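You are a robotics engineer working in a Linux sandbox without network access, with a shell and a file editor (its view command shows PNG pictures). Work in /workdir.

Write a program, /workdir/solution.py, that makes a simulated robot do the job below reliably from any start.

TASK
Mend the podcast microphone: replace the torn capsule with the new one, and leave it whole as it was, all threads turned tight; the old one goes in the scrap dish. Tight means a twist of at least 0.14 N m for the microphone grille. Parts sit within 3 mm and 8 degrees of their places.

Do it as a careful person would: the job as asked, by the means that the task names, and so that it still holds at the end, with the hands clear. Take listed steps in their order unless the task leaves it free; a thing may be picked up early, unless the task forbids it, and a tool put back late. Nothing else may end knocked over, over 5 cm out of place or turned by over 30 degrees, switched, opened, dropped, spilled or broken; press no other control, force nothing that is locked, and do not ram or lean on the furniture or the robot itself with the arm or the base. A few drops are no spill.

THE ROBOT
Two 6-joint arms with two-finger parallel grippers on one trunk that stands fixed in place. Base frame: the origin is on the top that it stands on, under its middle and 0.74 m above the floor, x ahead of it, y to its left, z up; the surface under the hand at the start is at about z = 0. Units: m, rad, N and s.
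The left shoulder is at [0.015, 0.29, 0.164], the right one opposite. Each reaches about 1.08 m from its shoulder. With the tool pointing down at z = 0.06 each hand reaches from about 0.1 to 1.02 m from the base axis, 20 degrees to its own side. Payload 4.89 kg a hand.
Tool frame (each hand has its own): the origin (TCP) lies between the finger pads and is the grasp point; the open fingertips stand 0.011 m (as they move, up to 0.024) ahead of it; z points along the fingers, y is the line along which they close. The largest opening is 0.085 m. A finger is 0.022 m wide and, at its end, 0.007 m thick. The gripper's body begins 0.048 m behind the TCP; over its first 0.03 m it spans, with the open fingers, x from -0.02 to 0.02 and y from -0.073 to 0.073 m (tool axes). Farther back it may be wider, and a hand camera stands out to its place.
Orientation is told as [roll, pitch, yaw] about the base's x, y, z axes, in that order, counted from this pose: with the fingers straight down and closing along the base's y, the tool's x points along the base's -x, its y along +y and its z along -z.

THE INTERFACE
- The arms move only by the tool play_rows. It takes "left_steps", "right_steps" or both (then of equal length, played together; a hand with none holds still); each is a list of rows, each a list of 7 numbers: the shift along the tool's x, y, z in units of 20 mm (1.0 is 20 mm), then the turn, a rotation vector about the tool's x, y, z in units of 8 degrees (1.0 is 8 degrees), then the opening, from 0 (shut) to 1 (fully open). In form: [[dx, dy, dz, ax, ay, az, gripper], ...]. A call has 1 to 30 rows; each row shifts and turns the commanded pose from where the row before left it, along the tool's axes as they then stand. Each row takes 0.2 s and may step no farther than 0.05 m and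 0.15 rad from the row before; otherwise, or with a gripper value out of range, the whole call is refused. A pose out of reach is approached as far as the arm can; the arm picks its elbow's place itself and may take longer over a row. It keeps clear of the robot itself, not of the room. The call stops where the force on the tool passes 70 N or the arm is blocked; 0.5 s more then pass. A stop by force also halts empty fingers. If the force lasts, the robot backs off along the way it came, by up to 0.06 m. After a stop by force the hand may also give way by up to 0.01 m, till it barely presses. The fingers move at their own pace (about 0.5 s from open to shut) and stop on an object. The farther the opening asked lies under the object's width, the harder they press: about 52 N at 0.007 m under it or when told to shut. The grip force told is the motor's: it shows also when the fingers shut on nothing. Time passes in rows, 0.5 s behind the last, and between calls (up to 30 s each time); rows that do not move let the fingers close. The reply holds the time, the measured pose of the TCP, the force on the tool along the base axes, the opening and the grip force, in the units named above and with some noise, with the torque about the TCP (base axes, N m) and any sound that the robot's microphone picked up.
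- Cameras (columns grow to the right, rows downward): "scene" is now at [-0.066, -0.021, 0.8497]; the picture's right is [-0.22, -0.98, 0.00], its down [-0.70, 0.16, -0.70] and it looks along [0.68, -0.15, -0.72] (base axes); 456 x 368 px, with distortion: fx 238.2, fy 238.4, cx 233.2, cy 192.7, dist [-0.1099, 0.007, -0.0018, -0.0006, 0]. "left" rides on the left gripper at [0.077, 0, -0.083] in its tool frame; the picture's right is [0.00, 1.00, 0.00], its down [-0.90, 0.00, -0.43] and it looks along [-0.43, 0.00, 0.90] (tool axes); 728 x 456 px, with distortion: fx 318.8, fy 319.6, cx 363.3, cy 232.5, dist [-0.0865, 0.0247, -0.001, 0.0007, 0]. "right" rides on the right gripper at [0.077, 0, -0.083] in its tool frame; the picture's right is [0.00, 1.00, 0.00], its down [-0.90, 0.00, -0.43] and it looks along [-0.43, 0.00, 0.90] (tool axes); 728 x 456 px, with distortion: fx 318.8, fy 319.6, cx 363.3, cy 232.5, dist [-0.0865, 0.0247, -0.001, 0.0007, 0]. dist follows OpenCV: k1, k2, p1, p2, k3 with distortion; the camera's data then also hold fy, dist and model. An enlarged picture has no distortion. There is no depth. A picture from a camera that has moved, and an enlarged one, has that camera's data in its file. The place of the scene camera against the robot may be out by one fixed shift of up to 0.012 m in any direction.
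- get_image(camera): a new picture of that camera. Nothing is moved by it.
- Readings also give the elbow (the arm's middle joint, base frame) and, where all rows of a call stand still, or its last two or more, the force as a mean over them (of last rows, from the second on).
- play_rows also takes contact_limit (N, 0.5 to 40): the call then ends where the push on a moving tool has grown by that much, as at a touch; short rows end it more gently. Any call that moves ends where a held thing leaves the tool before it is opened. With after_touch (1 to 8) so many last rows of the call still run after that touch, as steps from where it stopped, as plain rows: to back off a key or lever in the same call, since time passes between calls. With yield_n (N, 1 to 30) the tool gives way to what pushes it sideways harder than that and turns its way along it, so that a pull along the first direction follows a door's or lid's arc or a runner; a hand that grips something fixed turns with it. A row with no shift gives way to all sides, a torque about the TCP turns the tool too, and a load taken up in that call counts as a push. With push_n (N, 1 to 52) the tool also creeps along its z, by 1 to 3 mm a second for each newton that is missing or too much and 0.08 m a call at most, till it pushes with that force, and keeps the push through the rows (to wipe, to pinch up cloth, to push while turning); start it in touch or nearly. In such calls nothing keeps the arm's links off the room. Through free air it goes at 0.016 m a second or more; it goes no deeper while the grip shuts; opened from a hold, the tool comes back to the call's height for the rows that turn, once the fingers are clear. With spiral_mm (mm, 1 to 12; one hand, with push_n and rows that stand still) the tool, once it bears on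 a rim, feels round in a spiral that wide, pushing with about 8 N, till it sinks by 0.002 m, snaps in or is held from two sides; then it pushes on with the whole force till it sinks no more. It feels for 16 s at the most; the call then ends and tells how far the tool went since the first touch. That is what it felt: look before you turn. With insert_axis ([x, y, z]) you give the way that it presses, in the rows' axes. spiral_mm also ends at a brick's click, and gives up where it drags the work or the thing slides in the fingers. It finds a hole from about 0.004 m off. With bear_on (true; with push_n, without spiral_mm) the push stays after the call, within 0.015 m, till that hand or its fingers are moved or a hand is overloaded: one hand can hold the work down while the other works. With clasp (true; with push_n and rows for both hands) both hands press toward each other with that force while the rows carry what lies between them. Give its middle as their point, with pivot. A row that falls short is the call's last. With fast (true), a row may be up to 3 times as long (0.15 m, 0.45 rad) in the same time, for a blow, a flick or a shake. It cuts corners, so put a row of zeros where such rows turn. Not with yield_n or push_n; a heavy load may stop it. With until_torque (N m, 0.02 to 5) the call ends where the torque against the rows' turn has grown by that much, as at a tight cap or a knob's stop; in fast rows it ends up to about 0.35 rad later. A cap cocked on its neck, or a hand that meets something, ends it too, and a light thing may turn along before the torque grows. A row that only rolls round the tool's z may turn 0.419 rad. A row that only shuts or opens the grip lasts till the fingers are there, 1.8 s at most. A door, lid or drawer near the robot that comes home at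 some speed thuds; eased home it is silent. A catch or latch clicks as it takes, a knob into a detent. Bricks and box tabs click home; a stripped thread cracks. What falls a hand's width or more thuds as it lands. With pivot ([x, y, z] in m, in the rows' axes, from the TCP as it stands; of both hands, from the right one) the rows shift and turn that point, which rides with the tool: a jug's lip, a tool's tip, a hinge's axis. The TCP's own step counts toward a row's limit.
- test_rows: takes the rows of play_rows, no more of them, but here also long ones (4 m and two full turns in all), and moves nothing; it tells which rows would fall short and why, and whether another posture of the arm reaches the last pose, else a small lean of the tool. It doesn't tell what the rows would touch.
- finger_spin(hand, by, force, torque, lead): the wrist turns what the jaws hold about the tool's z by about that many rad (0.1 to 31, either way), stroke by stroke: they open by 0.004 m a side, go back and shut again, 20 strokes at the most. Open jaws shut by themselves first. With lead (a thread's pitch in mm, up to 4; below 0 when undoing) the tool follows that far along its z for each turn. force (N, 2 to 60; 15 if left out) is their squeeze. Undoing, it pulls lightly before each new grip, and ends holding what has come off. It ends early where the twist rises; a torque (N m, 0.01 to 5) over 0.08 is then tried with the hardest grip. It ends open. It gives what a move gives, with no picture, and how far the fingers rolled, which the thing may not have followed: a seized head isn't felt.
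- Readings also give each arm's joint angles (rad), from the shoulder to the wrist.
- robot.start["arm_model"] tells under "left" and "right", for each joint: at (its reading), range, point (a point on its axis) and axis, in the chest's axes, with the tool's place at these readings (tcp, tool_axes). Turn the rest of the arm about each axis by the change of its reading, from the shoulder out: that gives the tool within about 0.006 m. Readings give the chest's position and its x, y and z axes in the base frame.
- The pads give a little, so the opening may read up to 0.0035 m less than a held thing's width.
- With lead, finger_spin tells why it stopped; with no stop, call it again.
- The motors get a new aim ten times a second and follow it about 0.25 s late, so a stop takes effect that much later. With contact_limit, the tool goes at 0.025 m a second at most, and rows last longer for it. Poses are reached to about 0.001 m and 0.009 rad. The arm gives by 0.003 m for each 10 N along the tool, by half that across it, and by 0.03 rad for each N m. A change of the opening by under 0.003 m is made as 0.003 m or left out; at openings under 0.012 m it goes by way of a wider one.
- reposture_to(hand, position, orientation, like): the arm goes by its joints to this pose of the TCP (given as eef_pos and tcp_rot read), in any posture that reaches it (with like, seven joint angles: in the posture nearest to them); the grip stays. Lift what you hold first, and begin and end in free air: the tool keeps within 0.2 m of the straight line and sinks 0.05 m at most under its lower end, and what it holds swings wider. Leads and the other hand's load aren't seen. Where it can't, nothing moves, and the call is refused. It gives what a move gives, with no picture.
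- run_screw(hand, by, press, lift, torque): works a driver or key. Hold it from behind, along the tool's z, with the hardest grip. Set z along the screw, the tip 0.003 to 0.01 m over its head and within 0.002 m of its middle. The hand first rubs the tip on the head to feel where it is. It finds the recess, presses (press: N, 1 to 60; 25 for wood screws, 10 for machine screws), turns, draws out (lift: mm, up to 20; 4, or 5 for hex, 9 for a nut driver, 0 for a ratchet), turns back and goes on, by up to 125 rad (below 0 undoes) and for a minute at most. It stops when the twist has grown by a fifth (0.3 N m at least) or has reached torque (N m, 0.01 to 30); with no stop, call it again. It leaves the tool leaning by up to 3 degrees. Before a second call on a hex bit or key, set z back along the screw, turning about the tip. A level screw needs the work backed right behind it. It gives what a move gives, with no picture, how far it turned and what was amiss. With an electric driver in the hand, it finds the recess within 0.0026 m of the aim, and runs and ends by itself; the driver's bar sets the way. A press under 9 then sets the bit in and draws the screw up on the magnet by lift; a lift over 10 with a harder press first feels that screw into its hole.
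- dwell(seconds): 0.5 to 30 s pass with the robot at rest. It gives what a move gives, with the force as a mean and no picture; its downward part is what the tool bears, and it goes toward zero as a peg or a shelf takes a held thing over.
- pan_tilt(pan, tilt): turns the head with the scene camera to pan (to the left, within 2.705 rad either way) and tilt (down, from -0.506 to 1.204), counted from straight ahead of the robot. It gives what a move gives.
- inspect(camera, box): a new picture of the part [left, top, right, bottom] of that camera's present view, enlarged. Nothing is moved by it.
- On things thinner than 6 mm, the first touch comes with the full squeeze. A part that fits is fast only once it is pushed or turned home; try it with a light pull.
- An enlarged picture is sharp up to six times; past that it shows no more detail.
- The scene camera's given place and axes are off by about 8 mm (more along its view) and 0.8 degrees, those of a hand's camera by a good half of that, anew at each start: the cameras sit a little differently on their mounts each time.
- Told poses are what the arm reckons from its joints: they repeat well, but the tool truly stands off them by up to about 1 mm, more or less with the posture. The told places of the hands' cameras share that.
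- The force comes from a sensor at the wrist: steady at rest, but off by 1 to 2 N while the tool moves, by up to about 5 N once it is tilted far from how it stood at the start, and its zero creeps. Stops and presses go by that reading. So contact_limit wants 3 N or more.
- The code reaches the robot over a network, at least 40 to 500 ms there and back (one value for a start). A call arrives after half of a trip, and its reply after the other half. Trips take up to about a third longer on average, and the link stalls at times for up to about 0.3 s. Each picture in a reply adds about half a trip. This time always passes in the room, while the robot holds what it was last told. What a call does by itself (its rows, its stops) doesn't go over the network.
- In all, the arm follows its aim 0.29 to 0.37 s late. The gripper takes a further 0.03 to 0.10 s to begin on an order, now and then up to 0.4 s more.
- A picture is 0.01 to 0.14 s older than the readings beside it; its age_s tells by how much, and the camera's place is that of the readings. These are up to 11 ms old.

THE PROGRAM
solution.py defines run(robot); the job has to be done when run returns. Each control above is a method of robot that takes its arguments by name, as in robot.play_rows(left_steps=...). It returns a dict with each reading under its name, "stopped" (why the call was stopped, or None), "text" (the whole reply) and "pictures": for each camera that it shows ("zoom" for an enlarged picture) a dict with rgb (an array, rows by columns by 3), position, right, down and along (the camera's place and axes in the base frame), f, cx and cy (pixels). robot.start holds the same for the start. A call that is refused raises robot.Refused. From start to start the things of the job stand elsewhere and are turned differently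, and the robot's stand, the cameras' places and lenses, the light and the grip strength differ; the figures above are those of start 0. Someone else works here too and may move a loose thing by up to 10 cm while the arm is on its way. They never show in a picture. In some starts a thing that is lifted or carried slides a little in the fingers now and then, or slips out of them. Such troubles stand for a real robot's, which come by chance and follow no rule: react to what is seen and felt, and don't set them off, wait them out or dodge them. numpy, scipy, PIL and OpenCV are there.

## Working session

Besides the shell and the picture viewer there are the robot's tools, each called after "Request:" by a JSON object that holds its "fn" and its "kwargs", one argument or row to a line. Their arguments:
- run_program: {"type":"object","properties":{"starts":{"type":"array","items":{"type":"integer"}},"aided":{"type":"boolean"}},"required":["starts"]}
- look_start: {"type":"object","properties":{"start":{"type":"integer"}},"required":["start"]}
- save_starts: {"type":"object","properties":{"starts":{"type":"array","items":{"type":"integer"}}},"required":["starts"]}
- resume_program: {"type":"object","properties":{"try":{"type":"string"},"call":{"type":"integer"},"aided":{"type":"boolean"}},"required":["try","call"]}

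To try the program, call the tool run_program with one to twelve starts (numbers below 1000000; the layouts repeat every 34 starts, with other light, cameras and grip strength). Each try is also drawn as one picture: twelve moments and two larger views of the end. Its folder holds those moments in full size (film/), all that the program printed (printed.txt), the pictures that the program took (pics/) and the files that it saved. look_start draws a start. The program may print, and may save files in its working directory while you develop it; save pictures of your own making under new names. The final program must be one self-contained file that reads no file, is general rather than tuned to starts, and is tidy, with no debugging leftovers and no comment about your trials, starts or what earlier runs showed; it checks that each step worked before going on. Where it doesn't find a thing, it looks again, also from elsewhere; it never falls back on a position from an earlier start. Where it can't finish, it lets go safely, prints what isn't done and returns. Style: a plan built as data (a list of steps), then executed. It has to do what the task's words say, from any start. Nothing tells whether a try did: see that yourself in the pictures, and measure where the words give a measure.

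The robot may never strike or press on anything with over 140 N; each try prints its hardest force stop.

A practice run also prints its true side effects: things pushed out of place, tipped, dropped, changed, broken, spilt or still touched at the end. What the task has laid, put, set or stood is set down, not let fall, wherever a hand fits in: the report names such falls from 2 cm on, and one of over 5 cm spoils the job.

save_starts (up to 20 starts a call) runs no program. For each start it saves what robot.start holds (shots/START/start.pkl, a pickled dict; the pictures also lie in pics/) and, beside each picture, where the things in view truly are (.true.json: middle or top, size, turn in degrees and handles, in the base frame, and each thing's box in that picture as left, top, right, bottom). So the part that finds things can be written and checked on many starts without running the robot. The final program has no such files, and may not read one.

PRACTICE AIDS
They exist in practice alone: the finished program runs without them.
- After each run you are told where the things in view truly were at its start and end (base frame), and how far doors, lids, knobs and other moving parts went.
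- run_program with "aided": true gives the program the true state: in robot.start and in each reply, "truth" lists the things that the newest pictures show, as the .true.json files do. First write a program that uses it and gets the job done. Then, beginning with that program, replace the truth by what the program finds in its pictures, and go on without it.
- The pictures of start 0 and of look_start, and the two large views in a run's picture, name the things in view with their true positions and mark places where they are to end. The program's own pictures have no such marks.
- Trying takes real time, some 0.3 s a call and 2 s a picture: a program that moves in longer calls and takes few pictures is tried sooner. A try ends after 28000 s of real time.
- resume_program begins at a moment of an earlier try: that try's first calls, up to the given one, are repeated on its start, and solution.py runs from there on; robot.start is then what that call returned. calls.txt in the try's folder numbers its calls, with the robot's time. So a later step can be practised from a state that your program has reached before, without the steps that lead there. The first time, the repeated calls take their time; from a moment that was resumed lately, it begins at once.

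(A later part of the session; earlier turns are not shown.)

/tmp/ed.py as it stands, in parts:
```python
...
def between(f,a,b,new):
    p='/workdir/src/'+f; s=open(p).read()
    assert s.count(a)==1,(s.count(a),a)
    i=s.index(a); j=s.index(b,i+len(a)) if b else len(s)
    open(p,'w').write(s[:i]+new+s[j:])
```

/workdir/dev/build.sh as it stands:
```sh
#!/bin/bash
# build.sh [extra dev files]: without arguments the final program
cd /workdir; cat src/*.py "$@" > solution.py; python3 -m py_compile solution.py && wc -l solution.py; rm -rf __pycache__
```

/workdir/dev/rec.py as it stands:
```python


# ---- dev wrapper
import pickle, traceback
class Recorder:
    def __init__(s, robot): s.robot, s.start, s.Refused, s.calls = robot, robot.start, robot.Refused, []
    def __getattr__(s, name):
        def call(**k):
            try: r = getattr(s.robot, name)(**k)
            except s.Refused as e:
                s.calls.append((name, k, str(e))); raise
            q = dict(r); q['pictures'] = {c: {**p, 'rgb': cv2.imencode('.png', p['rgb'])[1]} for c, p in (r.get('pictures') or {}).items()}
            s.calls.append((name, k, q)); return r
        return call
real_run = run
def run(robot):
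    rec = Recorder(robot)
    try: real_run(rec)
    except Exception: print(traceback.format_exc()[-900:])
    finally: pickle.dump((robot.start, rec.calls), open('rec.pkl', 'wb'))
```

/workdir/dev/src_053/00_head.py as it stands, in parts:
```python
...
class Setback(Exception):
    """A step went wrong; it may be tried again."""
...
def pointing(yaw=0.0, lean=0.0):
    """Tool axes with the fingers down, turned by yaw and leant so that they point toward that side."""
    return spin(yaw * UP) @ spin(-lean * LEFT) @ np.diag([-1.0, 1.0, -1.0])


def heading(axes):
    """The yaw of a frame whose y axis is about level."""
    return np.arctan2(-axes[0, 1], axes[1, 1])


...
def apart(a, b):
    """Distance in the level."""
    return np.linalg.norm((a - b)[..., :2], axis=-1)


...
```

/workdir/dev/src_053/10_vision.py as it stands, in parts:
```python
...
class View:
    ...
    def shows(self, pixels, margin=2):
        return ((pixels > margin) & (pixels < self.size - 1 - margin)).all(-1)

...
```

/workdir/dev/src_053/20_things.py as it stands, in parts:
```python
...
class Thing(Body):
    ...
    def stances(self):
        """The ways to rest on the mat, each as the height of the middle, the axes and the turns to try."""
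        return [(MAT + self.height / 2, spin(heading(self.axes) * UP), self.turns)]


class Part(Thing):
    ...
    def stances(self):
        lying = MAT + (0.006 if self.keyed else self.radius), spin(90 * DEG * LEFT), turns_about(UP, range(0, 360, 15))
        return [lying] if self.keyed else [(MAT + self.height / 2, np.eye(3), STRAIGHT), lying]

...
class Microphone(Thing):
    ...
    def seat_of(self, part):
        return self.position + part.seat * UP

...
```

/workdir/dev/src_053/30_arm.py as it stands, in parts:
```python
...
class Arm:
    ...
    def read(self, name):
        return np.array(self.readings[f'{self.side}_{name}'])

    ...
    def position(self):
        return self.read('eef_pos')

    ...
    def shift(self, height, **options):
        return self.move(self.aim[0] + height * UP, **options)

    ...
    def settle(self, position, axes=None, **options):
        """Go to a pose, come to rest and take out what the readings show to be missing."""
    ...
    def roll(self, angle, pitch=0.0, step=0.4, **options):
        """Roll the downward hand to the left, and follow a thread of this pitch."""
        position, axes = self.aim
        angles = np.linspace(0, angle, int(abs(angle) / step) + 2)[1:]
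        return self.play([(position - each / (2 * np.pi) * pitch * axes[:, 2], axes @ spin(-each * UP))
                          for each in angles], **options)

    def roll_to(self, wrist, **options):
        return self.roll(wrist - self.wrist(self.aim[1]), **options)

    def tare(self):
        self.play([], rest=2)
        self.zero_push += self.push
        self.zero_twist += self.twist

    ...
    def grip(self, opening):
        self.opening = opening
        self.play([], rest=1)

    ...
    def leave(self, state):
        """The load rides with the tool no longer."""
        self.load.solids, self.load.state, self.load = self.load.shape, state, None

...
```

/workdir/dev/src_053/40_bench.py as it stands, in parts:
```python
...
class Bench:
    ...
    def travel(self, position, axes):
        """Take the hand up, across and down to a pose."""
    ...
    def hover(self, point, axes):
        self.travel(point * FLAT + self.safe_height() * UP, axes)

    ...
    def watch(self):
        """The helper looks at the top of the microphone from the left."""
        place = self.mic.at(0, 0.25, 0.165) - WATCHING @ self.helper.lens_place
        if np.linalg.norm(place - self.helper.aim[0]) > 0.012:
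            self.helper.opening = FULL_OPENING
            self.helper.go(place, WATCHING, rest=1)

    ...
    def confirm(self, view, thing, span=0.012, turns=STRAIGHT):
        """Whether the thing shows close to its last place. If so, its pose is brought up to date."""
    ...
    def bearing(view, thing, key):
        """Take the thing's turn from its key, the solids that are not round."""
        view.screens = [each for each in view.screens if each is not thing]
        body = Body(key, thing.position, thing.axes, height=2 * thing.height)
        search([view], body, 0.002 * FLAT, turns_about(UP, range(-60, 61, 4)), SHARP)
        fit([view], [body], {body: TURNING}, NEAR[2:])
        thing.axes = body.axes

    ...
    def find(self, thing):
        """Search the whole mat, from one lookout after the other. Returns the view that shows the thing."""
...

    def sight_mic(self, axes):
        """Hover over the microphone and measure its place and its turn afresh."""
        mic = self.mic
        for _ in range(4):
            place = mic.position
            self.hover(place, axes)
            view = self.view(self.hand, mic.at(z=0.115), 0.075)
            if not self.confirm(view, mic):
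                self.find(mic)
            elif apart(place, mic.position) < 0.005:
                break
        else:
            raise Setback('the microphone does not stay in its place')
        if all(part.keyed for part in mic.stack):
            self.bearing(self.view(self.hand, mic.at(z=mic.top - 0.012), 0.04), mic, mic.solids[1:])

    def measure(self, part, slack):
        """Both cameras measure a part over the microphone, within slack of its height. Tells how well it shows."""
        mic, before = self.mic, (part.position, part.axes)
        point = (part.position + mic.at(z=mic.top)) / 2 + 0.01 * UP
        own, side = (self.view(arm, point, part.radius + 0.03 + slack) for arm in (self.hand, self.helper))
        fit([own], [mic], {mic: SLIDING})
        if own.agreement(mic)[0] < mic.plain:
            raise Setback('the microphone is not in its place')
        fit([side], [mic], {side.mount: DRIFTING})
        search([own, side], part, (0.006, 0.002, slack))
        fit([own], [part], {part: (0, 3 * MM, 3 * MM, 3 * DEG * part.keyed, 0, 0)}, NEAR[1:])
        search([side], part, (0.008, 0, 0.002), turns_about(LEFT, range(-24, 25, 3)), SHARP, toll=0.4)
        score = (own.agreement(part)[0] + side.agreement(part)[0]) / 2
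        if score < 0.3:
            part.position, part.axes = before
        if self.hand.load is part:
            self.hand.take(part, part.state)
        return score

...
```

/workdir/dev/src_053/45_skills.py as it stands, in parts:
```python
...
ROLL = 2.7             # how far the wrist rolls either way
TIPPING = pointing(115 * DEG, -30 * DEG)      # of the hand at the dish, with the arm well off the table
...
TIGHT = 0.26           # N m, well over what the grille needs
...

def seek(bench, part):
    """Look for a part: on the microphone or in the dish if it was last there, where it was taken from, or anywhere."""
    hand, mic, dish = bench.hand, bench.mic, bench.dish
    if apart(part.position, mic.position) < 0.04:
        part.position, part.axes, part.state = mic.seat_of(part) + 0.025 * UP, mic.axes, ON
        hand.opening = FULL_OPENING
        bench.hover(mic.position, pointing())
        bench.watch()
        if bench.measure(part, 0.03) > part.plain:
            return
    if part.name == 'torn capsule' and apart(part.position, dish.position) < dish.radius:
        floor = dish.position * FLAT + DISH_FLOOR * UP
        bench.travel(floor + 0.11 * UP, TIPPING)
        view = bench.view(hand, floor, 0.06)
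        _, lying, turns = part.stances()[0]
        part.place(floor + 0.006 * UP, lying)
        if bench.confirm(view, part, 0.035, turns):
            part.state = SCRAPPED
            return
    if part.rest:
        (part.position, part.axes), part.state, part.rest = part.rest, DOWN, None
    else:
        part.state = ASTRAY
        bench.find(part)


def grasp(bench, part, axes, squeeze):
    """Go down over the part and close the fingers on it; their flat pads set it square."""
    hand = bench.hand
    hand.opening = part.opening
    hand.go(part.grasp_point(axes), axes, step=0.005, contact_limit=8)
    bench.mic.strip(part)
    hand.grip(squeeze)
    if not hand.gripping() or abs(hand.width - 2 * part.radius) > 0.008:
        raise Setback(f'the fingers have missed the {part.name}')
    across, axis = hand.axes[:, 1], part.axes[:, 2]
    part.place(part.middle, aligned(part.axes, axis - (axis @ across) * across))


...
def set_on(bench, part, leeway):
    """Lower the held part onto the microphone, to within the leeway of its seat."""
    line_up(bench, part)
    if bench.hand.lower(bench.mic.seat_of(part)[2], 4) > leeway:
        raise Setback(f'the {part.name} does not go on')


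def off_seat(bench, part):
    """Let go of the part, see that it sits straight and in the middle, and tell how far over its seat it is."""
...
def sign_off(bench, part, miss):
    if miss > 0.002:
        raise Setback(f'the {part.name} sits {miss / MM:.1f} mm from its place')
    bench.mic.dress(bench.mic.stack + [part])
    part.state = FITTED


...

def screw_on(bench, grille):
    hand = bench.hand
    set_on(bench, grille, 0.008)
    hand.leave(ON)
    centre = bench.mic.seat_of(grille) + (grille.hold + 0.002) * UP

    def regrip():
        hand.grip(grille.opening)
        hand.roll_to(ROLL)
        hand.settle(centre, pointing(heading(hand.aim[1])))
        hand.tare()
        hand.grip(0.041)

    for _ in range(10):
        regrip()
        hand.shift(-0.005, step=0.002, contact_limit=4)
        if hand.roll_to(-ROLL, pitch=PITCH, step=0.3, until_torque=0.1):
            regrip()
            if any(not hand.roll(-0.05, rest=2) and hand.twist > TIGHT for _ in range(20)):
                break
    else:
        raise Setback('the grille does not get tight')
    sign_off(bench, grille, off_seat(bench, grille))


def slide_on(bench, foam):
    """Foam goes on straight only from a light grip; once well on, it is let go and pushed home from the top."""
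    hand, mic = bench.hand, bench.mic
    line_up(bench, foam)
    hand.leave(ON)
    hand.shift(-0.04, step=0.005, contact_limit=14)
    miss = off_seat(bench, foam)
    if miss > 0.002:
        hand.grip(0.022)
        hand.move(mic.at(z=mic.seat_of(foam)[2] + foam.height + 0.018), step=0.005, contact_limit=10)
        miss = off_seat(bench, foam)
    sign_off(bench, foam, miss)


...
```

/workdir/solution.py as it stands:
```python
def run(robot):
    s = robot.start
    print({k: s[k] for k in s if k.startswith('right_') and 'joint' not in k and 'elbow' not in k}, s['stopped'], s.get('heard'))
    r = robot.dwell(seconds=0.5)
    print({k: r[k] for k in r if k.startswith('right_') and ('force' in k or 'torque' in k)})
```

View /tmp/s.png

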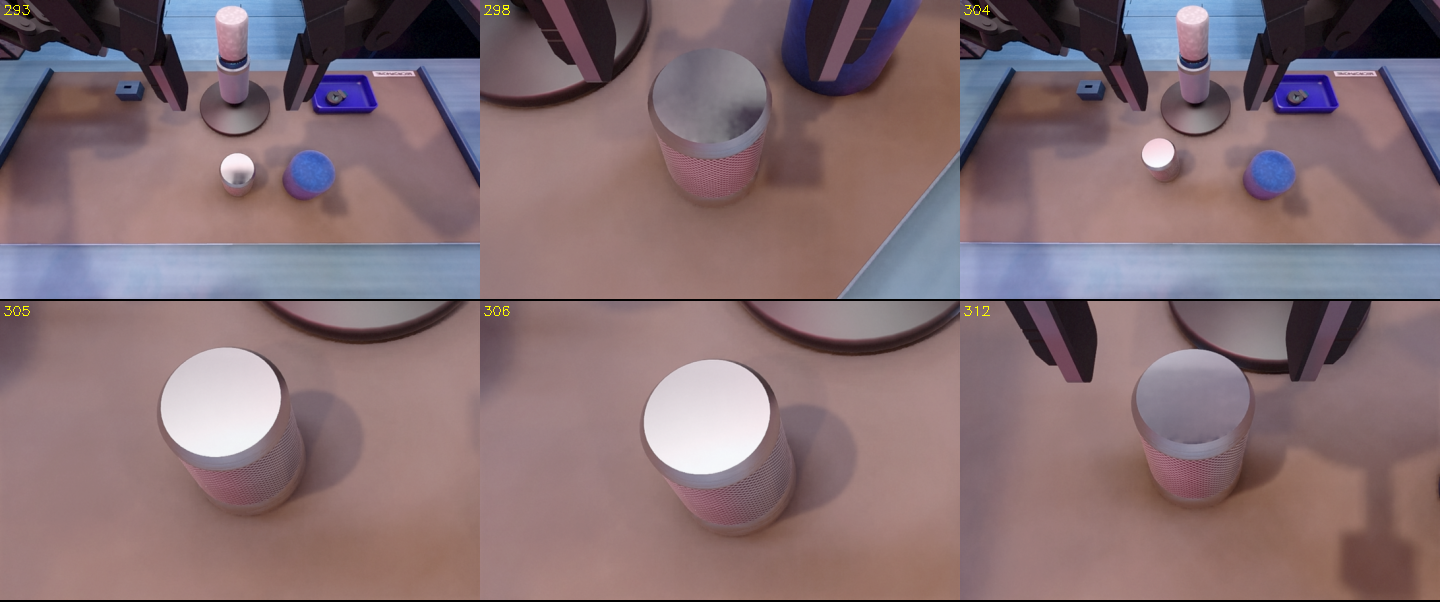

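```bash
cd /workdir && python3 - <<'EOF'
exec(open('dev/ed.py').read())
between('40_bench.py','    def sight_mic(self, axes):','    def measure(', '''    def follow_mic(self, axes):
        """Hover over the microphone and measure its place afresh."""
        mic = self.mic
        for _ in range(4):
            place = mic.position
            self.hover(place, axes)
            view = self.view(self.hand, mic.at(z=0.115), 0.075)
            if not self.confirm(view, mic):
                self.find(mic)
            elif apart(place, mic.position) < 0.005:
                return
        raise Setback('the microphone does not stay in its place')

    def sight_mic(self, axes):
        """Measure the microphone's place afresh, and its turn where that shows."""
        mic = self.mic
        self.follow_mic(axes)
        if all(part.keyed for part in mic.stack):
            self.bearing(self.view(self.hand, mic.at(z=mic.top - 0.012), 0.04), mic, mic.solids[1:])

''')
between('45_skills.py','def seek(bench, part):','def grasp(', '''def shows_on_mic(bench, part):
    mic = bench.mic
    bench.hand.opening = FULL_OPENING
    part.position, part.axes, part.state = mic.seat_of(part) + 0.025 * UP, mic.axes, ON
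    bench.follow_mic(pointing())
    bench.watch()
    part.position = mic.at(z=part.position[2])
    return bench.measure(part, 0.03) > part.plain


def shows_in_dish(bench, capsule):
    floor = bench.dish.position * FLAT + DISH_FLOOR * UP
    bench.travel(floor + 0.11 * UP, TIPPING)
    view = bench.view(bench.hand, floor, 0.06)
    _, lying, turns = capsule.stances()[0]
    capsule.place(floor + 0.006 * UP, lying)
    return bench.confirm(view, capsule, 0.035, turns)


def seek(bench, part):
    """Look for a part: on the microphone or in the dish if it was last there, where it was taken from, or anywhere."""
    mic, dish, torn = bench.mic, bench.dish, part.name == 'torn capsule'
    if apart(part.position, mic.position) < 0.04 and shows_on_mic(bench, part):
        part.state = ON
    elif torn and apart(part.position, dish.position) < dish.radius and shows_in_dish(bench, part):
        part.state = SCRAPPED
    elif part.rest:
        (part.position, part.axes), part.state, part.rest = part.rest, DOWN, None
    else:
        part.state = ASTRAY
        if not torn:
            part.position = mic.position          # should the search fail, the next look is at the microphone
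        bench.find(part)


''')
between('45_skills.py','def screw_on(bench, grille):','def slide_on(', '''def gets_tight(hand):
    """Turn on in small steps till the twist is enough. It only counts while the microphone rests on the mat."""
    for _ in range(20):
        stop = hand.roll(-0.05, rest=2)
        if abs(hand.push) > 5:
            raise Setback('the microphone is under strain in the grip')
        if not stop and hand.twist > TIGHT:
            return True
    return False


def screw_on(bench, grille):
    hand = bench.hand
    set_on(bench, grille, 0.008)
    hand.leave(ON)
    centre = bench.mic.seat_of(grille) + (grille.hold + 0.002) * UP

    def regrip():
        hand.grip(grille.opening)
        hand.roll_to(ROLL)
        hand.settle(centre, pointing(heading(hand.aim[1])))
        hand.tare()
        hand.grip(0.041)

    for _ in range(10):
        regrip()
        hand.shift(-0.005, step=0.002, contact_limit=4)
        if hand.roll_to(-ROLL, pitch=PITCH, step=0.3, until_torque=0.1):
            regrip()
            if gets_tight(hand):
                return sign_off(bench, grille, off_seat(bench, grille))
    raise Setback('the grille does not get tight')


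''')
EOF
dev/build.sh; awk 'length>120' solution.py; ls /tmp/views_*.pkl | head -30; sed -n 60,100p dev/replay.py
```

```text
1447 solution.py
/tmp/views_022_start12.pkl
/tmp/views_022_start23.pkl
/tmp/views_022_start4.pkl
/tmp/views_022_start6.pkl
/tmp/views_024_start1.pkl
/tmp/views_024_start12.pkl
/tmp/views_024_start13.pkl
/tmp/views_024_start15.pkl
/tmp/views_024_start16.pkl
/tmp/views_024_start18.pkl
/tmp/views_024_start19.pkl
/tmp/views_024_start2.pkl
/tmp/views_024_start21.pkl
/tmp/views_024_start22.pkl
/tmp/views_024_start3.pkl
/tmp/views_024_start6.pkl
/tmp/views_025_start12.pkl
/tmp/views_025_start26.pkl
/tmp/views_025_start30.pkl
/tmp/views_025_start33.pkl
/tmp/views_028_start12.pkl
/tmp/views_028_start30.pkl
/tmp/views_028_start33.pkl
/tmp/views_028_start34.pkl
/tmp/views_028_start35.pkl
/tmp/views_028_start36.pkl
/tmp/views_028_start37.pkl
/tmp/views_028_start38.pkl
/tmp/views_028_start39.pkl
/tmp/views_028_start41.pkl
    LAST[:]=LAST[-1:]+[v]; return v
G['Bench'].view=view
measure0=G['Bench'].measure; LAST=[]
def measure(bench,part,*a,**k):
    r=measure0(bench,part,*a,**k); vs=LAST[-2:]
    log(f'  > measure ov{[draw(v,[bench.mic,part],part.name) for v in vs]} mic {err(bench.mic)[4:22]} | {part.name} {r:.2f} {[round(float(v.agreement(part)[0]),2) for v in vs]} {err(part)}'); return r
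G['Bench'].measure=measure
def wrap(f):
    def g(bench,thing):
        t=time.process_time(); log(f'== {f.__name__} {thing.name} t{last[0]["time"]}'); return f(bench,thing)
    return g
for k in G['LOOSE']: G['LOOSE'][k]=wrap(G['LOOSE'][k])
for st in G['PLAN']:
    for k in st.ways: st.ways[k]=wrap(st.ways[k])
t0=time.time()
try: G['run'](Robot())
except End: log('END OF RECORD')
except Exception:
    import traceback; log(traceback.format_exc())
log('cpu',round(time.time()-t0)); LOG.close(); pickle.dump(VIEWS,open(f'/tmp/views_{run}.pkl','wb')); pickle.dump(OV,open(f'/tmp/ov_{run}.pkl','wb'))
```

```bash
cd /workdir && timeout 550 python3 dev/replay.py 056_start1001 >/dev/null 2>&1; awk '/== screw_on/{f=1} f' /tmp/log_056_start1001.txt | grep '>' | head -5 | cut -c1-160
```

```text
  > confirm ov[67] microphone ag [0.87] [594.6 -14.2  10.0]
  > measure ov[68, 69] mic .2 -13.9  10.0] | grille 0.75 [0.82, 0.69] [595.2 -14.1 218.4]
  > measure ov[70, 71] mic .6 -14.0  10.0] | grille 0.79 [0.85, 0.74] [594.8 -13.4 184.0]
  > measure ov[72, 73] mic .9 -13.9  10.0] | grille 0.75 [0.82, 0.69] [594.9 -13.9 119.9]
  > confirm ov[74] foam ag [0.78] [ 447.6 -118.2   10.0]
```

```bash
cd /workdir && python3 dev/mkresume.py 056_start1001 71 9 "bench.mic.position = np.array([0.5933, -0.0141, 0.01]); g = T['grille']; g.position, g.axes = bench.mic.seat_of(g) + 0.002 * UP, np.eye(3); bench.hand.opening = 0.041; bench.hand.zero_push = -0.5; g.rest = np.array([0.448, -0.016, 0.01]), np.eye(3); g.state = 'X'; PLAN[9].ways['X'] = lambda b, g: (setattr(g, 'state', ON), gets_tight(b.hand) and sign_off(b, g, off_seat(b, g)))"
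```

```text
1485 solution.py
```

Request:
{"fn": "resume_program", "kwargs": {
  "try": "055_start1001",
  "call": 328
}}

```text
start 1001: the program ran to its end; ended at 772 s after 170 calls; force stops 0; side effects: none; picture: runs/062_start1001/film.png
truly, at the start (base frame, m): foam windscreen middle [0.59, -0.015, 0.164], turned 90.0 degrees; new capsule middle [0.62, 0.185, 0.045], turned 90.0 degrees; microphone grille middle [0.59, -0.015, 0.153], turned 90.0 degrees; scrap dish top [0.61, -0.215, 0.014], turned 90.0 degrees; podcast microphone middle [0.59, -0.015, 0.074], turned 90.0 degrees; scrap dish middle [0.61, -0.215, 0.021], turned 90.0 degrees; podcast microphone tray middle [0.52, -0.015, 0.016], turned 90.0 degrees
truly, at the end (base frame, m): foam windscreen middle [0.596, -0.011, 0.164], turned 89.0 degrees; microphone grille middle [0.597, -0.011, 0.153], turned 21.0 degrees; torn capsule middle [0.605, -0.205, 0.02], turned -156.0 degrees; scrap dish top [0.61, -0.215, 0.014], turned 90.0 degrees; podcast microphone middle [0.597, -0.011, 0.074], turned 62.0 degrees; podcast microphone tray middle [0.52, -0.015, 0.016], turned 90.0 degrees; scrap dish middle [0.61, -0.215, 0.021], turned 90.0 degrees
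Setback in the step "screw on the grille": the microphone is under strain in the grip.
[True, True]
```

```bash
cd /workdir && ls runs | tail -3 && diff -r dev/src_053 src | head -150; timeout 500 python3 dev/replay.py 062_start1001 2>&1 | tail -3; grep -v '^   \.' /tmp/log_062_start1001.txt | cut -c1-170 | head -60
```

```text
060_start1001
061_start1001
062_start1001
diff -r dev/src_053/40_bench.py src/40_bench.py
207,208c207,208
<     def sight_mic(self, axes):
<         """Hover over the microphone and measure its place and its turn afresh."""
---
>     def follow_mic(self, axes):
>         """Hover over the microphone and measure its place afresh."""
217,219c217,223
<                 break
<         else:
<             raise Setback('the microphone does not stay in its place')
---
>                 return
>         raise Setback('the microphone does not stay in its place')
> 
>     def sight_mic(self, axes):
>         """Measure the microphone's place afresh, and its turn where that shows."""
>         mic = self.mic
>         self.follow_mic(axes)
diff -r dev/src_053/45_skills.py src/45_skills.py
28a29,47
> def shows_on_mic(bench, part):
>     mic = bench.mic
>     bench.hand.opening = FULL_OPENING
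>     part.position, part.axes, part.state = mic.seat_of(part) + 0.025 * UP, mic.axes, ON
>     bench.follow_mic(pointing())
>     bench.watch()
>     part.position = mic.at(z=part.position[2])
>     return bench.measure(part, 0.03) > part.plain
> 
> 
> def shows_in_dish(bench, capsule):
>     floor = bench.dish.position * FLAT + DISH_FLOOR * UP
>     bench.travel(floor + 0.11 * UP, TIPPING)
>     view = bench.view(bench.hand, floor, 0.06)
>     _, lying, turns = capsule.stances()[0]
>     capsule.place(floor + 0.006 * UP, lying)
>     return bench.confirm(view, capsule, 0.035, turns)
> 
> 
31,48c50,55
<     hand, mic, dish = bench.hand, bench.mic, bench.dish
<     if apart(part.position, mic.position) < 0.04:
<         part.position, part.axes, part.state = mic.seat_of(part) + 0.025 * UP, mic.axes, ON
<         hand.opening = FULL_OPENING
<         bench.hover(mic.position, pointing())
<         bench.watch()
<         if bench.measure(part, 0.03) > part.plain:
<             return
<     if part.name == 'torn capsule' and apart(part.position, dish.position) < dish.radius:
<         floor = dish.position * FLAT + DISH_FLOOR * UP
<         bench.travel(floor + 0.11 * UP, TIPPING)
<         view = bench.view(hand, floor, 0.06)
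<         _, lying, turns = part.stances()[0]
<         part.place(floor + 0.006 * UP, lying)
<         if bench.confirm(view, part, 0.035, turns):
<             part.state = SCRAPPED
<             return
<     if part.rest:
---
>     mic, dish, torn = bench.mic, bench.dish, part.name == 'torn capsule'
>     if apart(part.position, mic.position) < 0.04 and shows_on_mic(bench, part):
>         part.state = ON
>     elif torn and apart(part.position, dish.position) < dish.radius and shows_in_dish(bench, part):
>         part.state = SCRAPPED
>     elif part.rest:
51a59,60
>         if not torn:
>             part.position = mic.position          # should the search fail, the next look is at the microphone
321a331,341
> def gets_tight(hand):
>     """Turn on in small steps till the twist is enough. It only counts while the microphone rests on the mat."""
>     for _ in range(20):
>         stop = hand.roll(-0.05, rest=2)
>         if abs(hand.push) > 5:
>             raise Setback('the microphone is under strain in the grip')
>         if not stop and hand.twist > TIGHT:
>             return True
>     return False
> 
> 
340,344c360,362
<             if any(not hand.roll(-0.05, rest=2) and hand.twist > TIGHT for _ in range(20)):
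<                 break
<     else:
<         raise Setback('the grille does not get tight')
<     sign_off(bench, grille, off_seat(bench, grille))
---
>             if gets_tight(hand):
>                 return sign_off(bench, grille, off_seat(bench, grille))
>     raise Setback('the grille does not get tight')
!! Setback in the step "screw on the grille": the microphone is under strain in the grip.
== seek grille t516.7
  > confirm ov[0] microphone ag [0.91] [597.2 -10.8  10.0]
  > confirm ov[1] microphone ag [0.91] [597.1 -10.8  10.0]
  > measure ov[2, 3] mic .9 -11.0  10.0] | grille 0.75 [0.85, 0.64] [597.0 -11.0 120.1]
== unscrew grille t526.0
  > measure ov[4, 5] mic .2 -10.9  10.0] | grille 0.57 [0.44, 0.7] [596.6 -11.1 202.9]
== park grille t599.4
  > confirm ov[6] foam ag [0.8] [ 449.2 -119.0   10.0]
  > confirm ov[7] dish ag [0.72] [ 612.4 -210.7   10.0]
  > confirm ov[8] grille ag [0.71] [454.4 -15.3  10.0]
  > confirm ov[9] grille ag [0.78] [454.1 -15.0  10.0]
== pick_up grille t612.8
  > confirm ov[10] grille ag [0.8] [453.2 -15.5  10.0]
  > confirm ov[11] foam ag [0.81] [ 449.1 -118.7   10.0]
  > confirm ov[12] microphone ag [0.83] [598.5 -10.6  10.0]
  > confirm ov[13] grille ag [0.72] [454.3 -14.7  10.0]
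== screw_on grille t626.4
  > confirm ov[14] microphone ag [0.88] [597.8 -11.0  10.0]
  > measure ov[15, 16] mic .4 -11.2  10.0] | grille 0.73 [0.69, 0.77] [597.4 -10.5 217.1]
  > measure ov[17, 18] mic .6 -11.2  10.0] | grille 0.70 [0.64, 0.76] [597.1 -11.2 184.3]
  > measure ov[19, 20] mic .8 -11.2  10.0] | grille 0.74 [0.83, 0.66] [597.6 -11.3 120.0]
== pick_up foam t728.6
  > confirm ov[21] foam ag [0.78] [ 448.7 -118.6   10.0]
  > confirm ov[22] foam ag [0.9] [ 449.0 -118.5   10.0]
== slide_on foam t745.3
  > confirm ov[23] microphone ag [0.89] [597.9 -11.1  10.0]
  > measure ov[24, 25] mic .6 -11.1  10.0] | foam 0.80 [0.78, 0.83] [598.3 -10.5 223.2]
  > measure ov[26, 27] mic .0 -11.2  10.0] | foam 0.85 [0.81, 0.9] [598.0 -11.7 189.9]
  > measure ov[28, 29] mic .9 -11.2  10.0] | foam 0.89 [0.89, 0.89] [597.2 -11.0 132.1]
!! [True, True]
cpu 19
```

```bash
cd /workdir && cp -r src dev/src_063 && dev/build.sh && awk 'length>120' solution.py | wc -l && timeout 200 python3 dev/fake.py 2>&1 | tail -2
```

```text
1447 solution.py
0
Not done: take off the foam; take off the grille; take off the pop screen; scrap the torn capsule; plug in the new capsule; put on the pop screen; screw on the grille; put on the foam.
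126
```

Request:
{"fn": "run_program", "kwargs": {
  "starts": [1012,1013,1014,1015,1016,1017,1018,1019,1020,1021,1022,1023]
}}

```text
start 1012: the program ran to its end; ended at 603 s after 356 calls; force stops 0; side effects: none; picture: runs/063_start1012/film.png
truly, at the start (base frame, m): foam windscreen middle [0.59, -0.015, 0.164], turned 90.0 degrees; new capsule middle [0.62, 0.185, 0.045], turned 90.0 degrees; microphone grille middle [0.59, -0.015, 0.153], turned 90.0 degrees; scrap dish top [0.61, -0.215, 0.014], turned 90.0 degrees; scrap dish middle [0.61, -0.215, 0.021], turned 90.0 degrees; podcast microphone middle [0.59, -0.015, 0.074], turned 90.0 degrees; podcast microphone tray middle [0.52, -0.015, 0.016], turned 90.0 degrees
truly, at the end (base frame, m): foam windscreen middle [0.588, -0.014, 0.164], turned 91.0 degrees; new capsule middle [0.589, -0.014, 0.151], turned 91.0 degrees; microphone grille middle [0.589, -0.014, 0.153], turned 108.0 degrees; torn capsule middle [0.607, -0.21, 0.02], turned -155.0 degrees; scrap dish top [0.61, -0.215, 0.014], turned 90.0 degrees; podcast microphone middle [0.589, -0.014, 0.074], turned 91.0 degrees; podcast microphone tray middle [0.52, -0.015, 0.016], turned 90.0 degrees; scrap dish middle [0.61, -0.215, 0.021], turned 90.0 degrees
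The microphone is mended.

start 1013: the program ran to its end; ended at 563 s after 371 calls; force stops 0; side effects: none; picture: runs/063_start1013/film.png
truly, at the start (base frame, m): foam windscreen middle [0.59, -0.115, 0.164], turned 90.0 degrees; new capsule middle [0.62, 0.085, 0.045], turned 90.0 degrees; microphone grille middle [0.59, -0.115, 0.153], turned 90.0 degrees; scrap dish top [0.61, -0.315, 0.014], turned 90.0 degrees; scrap dish middle [0.61, -0.315, 0.021], turned 90.0 degrees; podcast microphone middle [0.59, -0.115, 0.074], turned 90.0 degrees
truly, at the end (base frame, m): foam windscreen middle [0.588, -0.117, 0.164], turned 92.0 degrees; new capsule middle [0.588, -0.117, 0.151], turned 92.0 degrees; microphone grille middle [0.588, -0.117, 0.153], turned 126.0 degrees; torn capsule middle [0.609, -0.305, 0.02], turned -164.0 degrees; scrap dish top [0.61, -0.315, 0.014], turned 90.0 degrees; podcast microphone middle [0.588, -0.117, 0.074], turned 91.0 degrees; podcast microphone tray middle [0.52, -0.115, 0.016], turned 90.0 degrees; scrap dish middle [0.61, -0.315, 0.021], turned 90.0 degrees
The microphone is mended.

start 1014: the program ran to its end; ended at 660 s after 354 calls; force stops 0; side effects: none; picture: runs/063_start1014/film.png
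truly, at the start (base frame, m): foam windscreen middle [0.59, -0.065, 0.164], turned 90.0 degrees; new capsule middle [0.62, 0.135, 0.045], turned 90.0 degrees; microphone grille middle [0.59, -0.065, 0.153], turned 90.0 degrees; scrap dish top [0.61, -0.265, 0.014], turned 90.0 degrees; podcast microphone middle [0.59, -0.065, 0.074], turned 90.0 degrees; scrap dish middle [0.61, -0.265, 0.021], turned 90.0 degrees; podcast microphone tray middle [0.52, -0.065, 0.016], turned 90.0 degrees
truly, at the end (base frame, m): foam windscreen middle [0.594, -0.063, 0.164], turned 92.0 degrees; new capsule middle [0.593, -0.063, 0.151], turned 92.0 degrees; microphone grille middle [0.593, -0.063, 0.153], turned 114.0 degrees; torn capsule middle [0.607, -0.257, 0.02], turned -155.0 degrees; scrap dish top [0.61, -0.265, 0.014], turned 90.0 degrees; podcast microphone middle [0.593, -0.063, 0.074], turned 91.0 degrees; podcast microphone tray middle [0.52, -0.065, 0.016], turned 90.0 degrees; scrap dish middle [0.61, -0.265, 0.021], turned 90.0 degrees
The microphone is mended.

start 1015: the program ran to its end; ended at 710 s after 364 calls; force stops 0; side effects: none; picture: runs/063_start1015/film.png
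truly, at the start (base frame, m): foam windscreen middle [0.59, -0.015, 0.164], turned 90.0 degrees; new capsule middle [0.62, 0.185, 0.045], turned 90.0 degrees; microphone grille middle [0.59, -0.015, 0.153], turned 90.0 degrees; scrap dish top [0.61, -0.215, 0.014], turned 90.0 degrees; podcast microphone middle [0.59, -0.015, 0.074], turned 90.0 degrees; scrap dish middle [0.61, -0.215, 0.021], turned 90.0 degrees; podcast microphone tray middle [0.52, -0.015, 0.016], turned 90.0 degrees
truly, at the end (base frame, m): foam windscreen middle [0.589, -0.014, 0.164], turned 89.0 degrees; new capsule middle [0.589, -0.014, 0.151], turned 92.0 degrees; microphone grille middle [0.589, -0.014, 0.153], turned 106.0 degrees; torn capsule middle [0.603, -0.205, 0.02], turned -155.0 degrees; scrap dish top [0.61, -0.215, 0.014], turned 90.0 degrees; podcast microphone middle [0.589, -0.014, 0.074], turned 91.0 degrees; podcast microphone tray middle [0.52, -0.015, 0.016], turned 90.0 degrees; scrap dish middle [0.61, -0.215, 0.021], turned 90.0 degrees
The microphone is mended.

start 1016: the program ran to its end; ended at 624 s after 372 calls; force stops 0; side effects: none; picture: runs/063_start1016/film.png
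truly, at the start (base frame, m): foam windscreen middle [0.59, -0.015, 0.164], turned 90.0 degrees; new capsule middle [0.62, 0.185, 0.045], turned 90.0 degrees; microphone grille middle [0.59, -0.015, 0.153], turned 90.0 degrees; scrap dish top [0.61, -0.215, 0.014], turned 90.0 degrees; podcast microphone middle [0.59, -0.015, 0.074], turned 90.0 degrees; podcast microphone tray middle [0.52, -0.015, 0.016], turned 90.0 degrees; microphone leaflet middle [0.199, -0.065, 0.133], turned 97.0 degrees
truly, at the end (base frame, m): foam windscreen middle [0.592, -0.016, 0.164], turned 81.0 degrees; new capsule middle [0.593, -0.016, 0.151], turned 91.0 degrees; microphone grille middle [0.593, -0.016, 0.153], turned 104.0 degrees; torn capsule middle [0.608, -0.211, 0.02], turned -156.0 degrees; scrap dish top [0.61, -0.215, 0.014], turned 90.0 degrees; podcast microphone middle [0.593, -0.016, 0.074], turned 91.0 degrees; podcast microphone tray middle [0.52, -0.015, 0.016], turned 90.0 degrees; scrap dish middle [0.61, -0.215, 0.021], turned 90.0 degrees
Setback in the step "put on the pop screen": the pop screen is not where it was.
The microphone is mended.

start 1017: the program ran to its end; ended at 683 s after 367 calls; force stops 0; side effects: none; picture: runs/063_start1017/film.png
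truly, at the start (base frame, m): foam windscreen middle [0.59, -0.115, 0.164], turned 90.0 degrees; new capsule middle [0.62, 0.085, 0.045], turned 90.0 degrees; microphone grille middle [0.59, -0.115, 0.153], turned 90.0 degrees; scrap dish top [0.61, -0.315, 0.014], turned 90.0 degrees; scrap dish middle [0.61, -0.315, 0.021], turned 90.0 degrees; podcast microphone middle [0.59, -0.115, 0.074], turned 90.0 degrees; microphone leaflet middle [0.239, -0.202, 0.133], turned 91.0 degrees; podcast microphone tray middle [0.52, -0.115, 0.016], turned 90.0 degrees
truly, at the end (base frame, m): foam windscreen middle [0.588, -0.114, 0.164], turned 89.0 degrees; new capsule middle [0.588, -0.114, 0.151], turned 92.0 degrees; microphone grille middle [0.588, -0.114, 0.153], turned 120.0 degrees; torn capsule middle [0.61, -0.31, 0.02], turned -163.0 degrees; scrap dish top [0.61, -0.315, 0.014], turned 90.0 degrees; podcast microphone middle [0.588, -0.114, 0.074], turned 91.0 degrees; podcast microphone tray middle [0.52, -0.115, 0.016], turned 90.0 degrees; scrap dish middle [0.61, -0.315, 0.021], turned 90.0 degrees; microphone leaflet middle [0.239, -0.202, 0.133], turned 91.0 degrees
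The microphone is mended.

start 1018: the program ran to its end; ended at 624 s after 379 calls; force stops 0; side effects: none; picture: runs/063_start1018/film.png
truly, at the start (base frame, m): foam windscreen middle [0.59, -0.015, 0.164], turned 90.0 degrees; new capsule middle [0.62, 0.185, 0.045], turned 90.0 degrees; microphone grille middle [0.59, -0.015, 0.153], turned 90.0 degrees; scrap dish top [0.61, -0.215, 0.014], turned 90.0 degrees; podcast microphone middle [0.59, -0.015, 0.074], turned 90.0 degrees; scrap dish middle [0.61, -0.215, 0.021], turned 90.0 degrees; podcast microphone tray middle [0.52, -0.015, 0.016], turned 90.0 degrees
truly, at the end (base frame, m): foam windscreen middle [0.591, -0.013, 0.164], turned 108.0 degrees; new capsule middle [0.592, -0.013, 0.151], turned 91.0 degrees; microphone grille middle [0.592, -0.013, 0.153], turned 85.0 degrees; torn capsule middle [0.605, -0.208, 0.02], turned -154.0 degrees; scrap dish top [0.61, -0.215, 0.014], turned 90.0 degrees; podcast microphone middle [0.592, -0.013, 0.074], turned 90.0 degrees; podcast microphone tray middle [0.52, -0.015, 0.016], turned 90.0 degrees; scrap dish middle [0.61, -0.215, 0.021], turned 90.0 degrees
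Setback in the step "put on the foam": the foam is not where it was.
The microphone is mended.

start 1019: the program ran to its end; ended at 671 s after 364 calls; force stops 0; side effects: none; picture: runs/063_start1019/film.png
truly, at the start (base frame, m): foam windscreen middle [0.59, -0.015, 0.164], turned 90.0 degrees; new capsule middle [0.62, 0.185, 0.045], turned 90.0 degrees; microphone grille middle [0.59, -0.015, 0.153], turned 90.0 degrees; scrap dish top [0.61, -0.215, 0.014], turned 90.0 degrees; scrap dish middle [0.61, -0.215, 0.021], turned 90.0 degrees; podcast microphone middle [0.59, -0.015, 0.074], turned 90.0 degrees
truly, at the end (base frame, m): foam windscreen middle [0.593, -0.014, 0.164], turned 81.0 degrees; new capsule middle [0.593, -0.013, 0.151], turned 93.0 degrees; microphone grille middle [0.593, -0.013, 0.153], turned 105.0 degrees; torn capsule middle [0.604, -0.211, 0.02], turned -156.0 degrees; scrap dish top [0.61, -0.215, 0.014], turned 90.0 degrees; podcast microphone middle [0.593, -0.013, 0.074], turned 93.0 degrees; podcast microphone tray middle [0.52, -0.015, 0.016], turned 90.0 degrees; scrap dish middle [0.61, -0.215, 0.021], turned 90.0 degrees
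The microphone is mended.

start 1020: the program ran to its end; ended at 673 s after 388 calls; force stops 0; side effects: none; picture: runs/063_start1020/film.png
truly, at the start (base frame, m): foam windscreen middle [0.59, -0.065, 0.164], turned 90.0 degrees; new capsule middle [0.62, 0.135, 0.045], turned 90.0 degrees; microphone grille middle [0.59, -0.065, 0.153], turned 90.0 degrees; scrap dish top [0.61, -0.265, 0.014], turned 90.0 degrees; scrap dish middle [0.61, -0.265, 0.021], turned 90.0 degrees; podcast microphone middle [0.59, -0.065, 0.074], turned 90.0 degrees; podcast microphone tray middle [0.52, -0.065, 0.016], turned 90.0 degrees; microphone leaflet middle [0.205, -0.119, 0.133], turned 85.0 degrees
truly, at the end (base frame, m): foam windscreen middle [0.592, -0.064, 0.164], turned 101.0 degrees; new capsule middle [0.593, -0.064, 0.151], turned 92.0 degrees; microphone grille middle [0.593, -0.064, 0.153], turned 53.0 degrees; torn capsule middle [0.605, -0.256, 0.02], turned -145.0 degrees; scrap dish top [0.61, -0.265, 0.014], turned 90.0 degrees; podcast microphone middle [0.593, -0.064, 0.074], turned 91.0 degrees; podcast microphone tray middle [0.52, -0.065, 0.016], turned 90.0 degrees; scrap dish middle [0.61, -0.265, 0.021], turned 90.0 degrees
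Setback in the step "take off the grille": the grille has left the fingers.
The microphone is mended.

start 1021: the program ran to its end; ended at 644 s after 367 calls; force stops 0; side effects: none; picture: runs/063_start1021/film.png
truly, at the start (base frame, m): foam windscreen middle [0.59, -0.015, 0.164], turned 90.0 degrees; new capsule middle [0.62, 0.185, 0.045], turned 90.0 degrees; microphone grille middle [0.59, -0.015, 0.153], turned 90.0 degrees; scrap dish top [0.61, -0.215, 0.014], turned 90.0 degrees; scrap dish middle [0.61, -0.215, 0.021], turned 90.0 degrees; podcast microphone middle [0.59, -0.015, 0.074], turned 90.0 degrees; podcast microphone tray middle [0.52, -0.015, 0.016], turned 90.0 degrees; microphone leaflet middle [0.223, -0.093, 0.133], turned 90.0 degrees
truly, at the end (base frame, m): foam windscreen middle [0.59, -0.016, 0.164], turned 91.0 degrees; new capsule middle [0.59, -0.016, 0.151], turned 92.0 degrees; microphone grille middle [0.59, -0.016, 0.153], turned 90.0 degrees; torn capsule middle [0.608, -0.208, 0.02], turned -156.0 degrees; scrap dish top [0.61, -0.215, 0.014], turned 90.0 degrees; podcast microphone middle [0.59, -0.016, 0.074], turned 92.0 degrees; podcast microphone tray middle [0.52, -0.015, 0.016], turned 90.0 degrees; scrap dish middle [0.61, -0.215, 0.021], turned 90.0 degrees; microphone leaflet middle [0.223, -0.093, 0.133], turned 90.0 degrees
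The microphone is mended.

start 1022: the program ran to its end; ended at 566 s after 360 calls; force stops 0; side effects: none; picture: runs/063_start1022/film.png
truly, at the start (base frame, m): foam windscreen middle [0.59, -0.015, 0.164], turned 90.0 degrees; new capsule middle [0.62, 0.185, 0.045], turned 90.0 degrees; microphone grille middle [0.59, -0.015, 0.153], turned 90.0 degrees; scrap dish top [0.61, -0.215, 0.014], turned 90.0 degrees; scrap dish middle [0.61, -0.215, 0.021], turned 90.0 degrees; podcast microphone middle [0.59, -0.015, 0.074], turned 90.0 degrees; podcast microphone tray middle [0.52, -0.015, 0.016], turned 90.0 degrees; microphone leaflet middle [0.205, -0.073, 0.133], turned 99.0 degrees
truly, at the end (base frame, m): foam windscreen middle [0.589, -0.015, 0.164], turned 93.0 degrees; new capsule middle [0.589, -0.015, 0.151], turned 91.0 degrees; microphone grille middle [0.589, -0.015, 0.153], turned 103.0 degrees; torn capsule middle [0.604, -0.212, 0.02], turned -168.0 degrees; scrap dish top [0.61, -0.215, 0.014], turned 90.0 degrees; podcast microphone middle [0.589, -0.015, 0.074], turned 92.0 degrees; podcast microphone tray middle [0.52, -0.015, 0.016], turned 90.0 degrees; scrap dish middle [0.61, -0.215, 0.021], turned 90.0 degrees
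The microphone is mended.

start 1023: the program ran to its end; ended at 562 s after 368 calls; force stops 0; side effects: none; picture: runs/063_start1023/film.png
truly, at the start (base frame, m): foam windscreen middle [0.59, -0.015, 0.164], turned 90.0 degrees; new capsule middle [0.62, 0.185, 0.045], turned 90.0 degrees; microphone grille middle [0.59, -0.015, 0.153], turned 90.0 degrees; scrap dish top [0.61, -0.215, 0.014], turned 90.0 degrees; podcast microphone middle [0.59, -0.015, 0.074], turned 90.0 degrees; scrap dish middle [0.61, -0.215, 0.021], turned 90.0 degrees; podcast microphone tray middle [0.52, -0.015, 0.016], turned 90.0 degrees
truly, at the end (base frame, m): foam windscreen middle [0.591, -0.016, 0.164], turned 91.0 degrees; new capsule middle [0.592, -0.016, 0.151], turned 92.0 degrees; microphone grille middle [0.592, -0.016, 0.153], turned 113.0 degrees; torn capsule middle [0.608, -0.207, 0.02], turned -155.0 degrees; scrap dish top [0.61, -0.215, 0.014], turned 90.0 degrees; podcast microphone middle [0.592, -0.016, 0.074], turned 91.0 degrees; podcast microphone tray middle [0.52, -0.015, 0.016], turned 90.0 degrees; scrap dish middle [0.61, -0.215, 0.021], turned 90.0 degrees
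The microphone is mended.
```

```bash
cd /workdir && cat src/*.py | cmp - solution.py && cmp solution.py runs/063_start1020/solution.py && echo plain; tail -5 runs/063_start1020/printed.txt
```

```text
plain
Setback in the step "take off the grille": the grille has left the fingers.
The microphone is mended.
```

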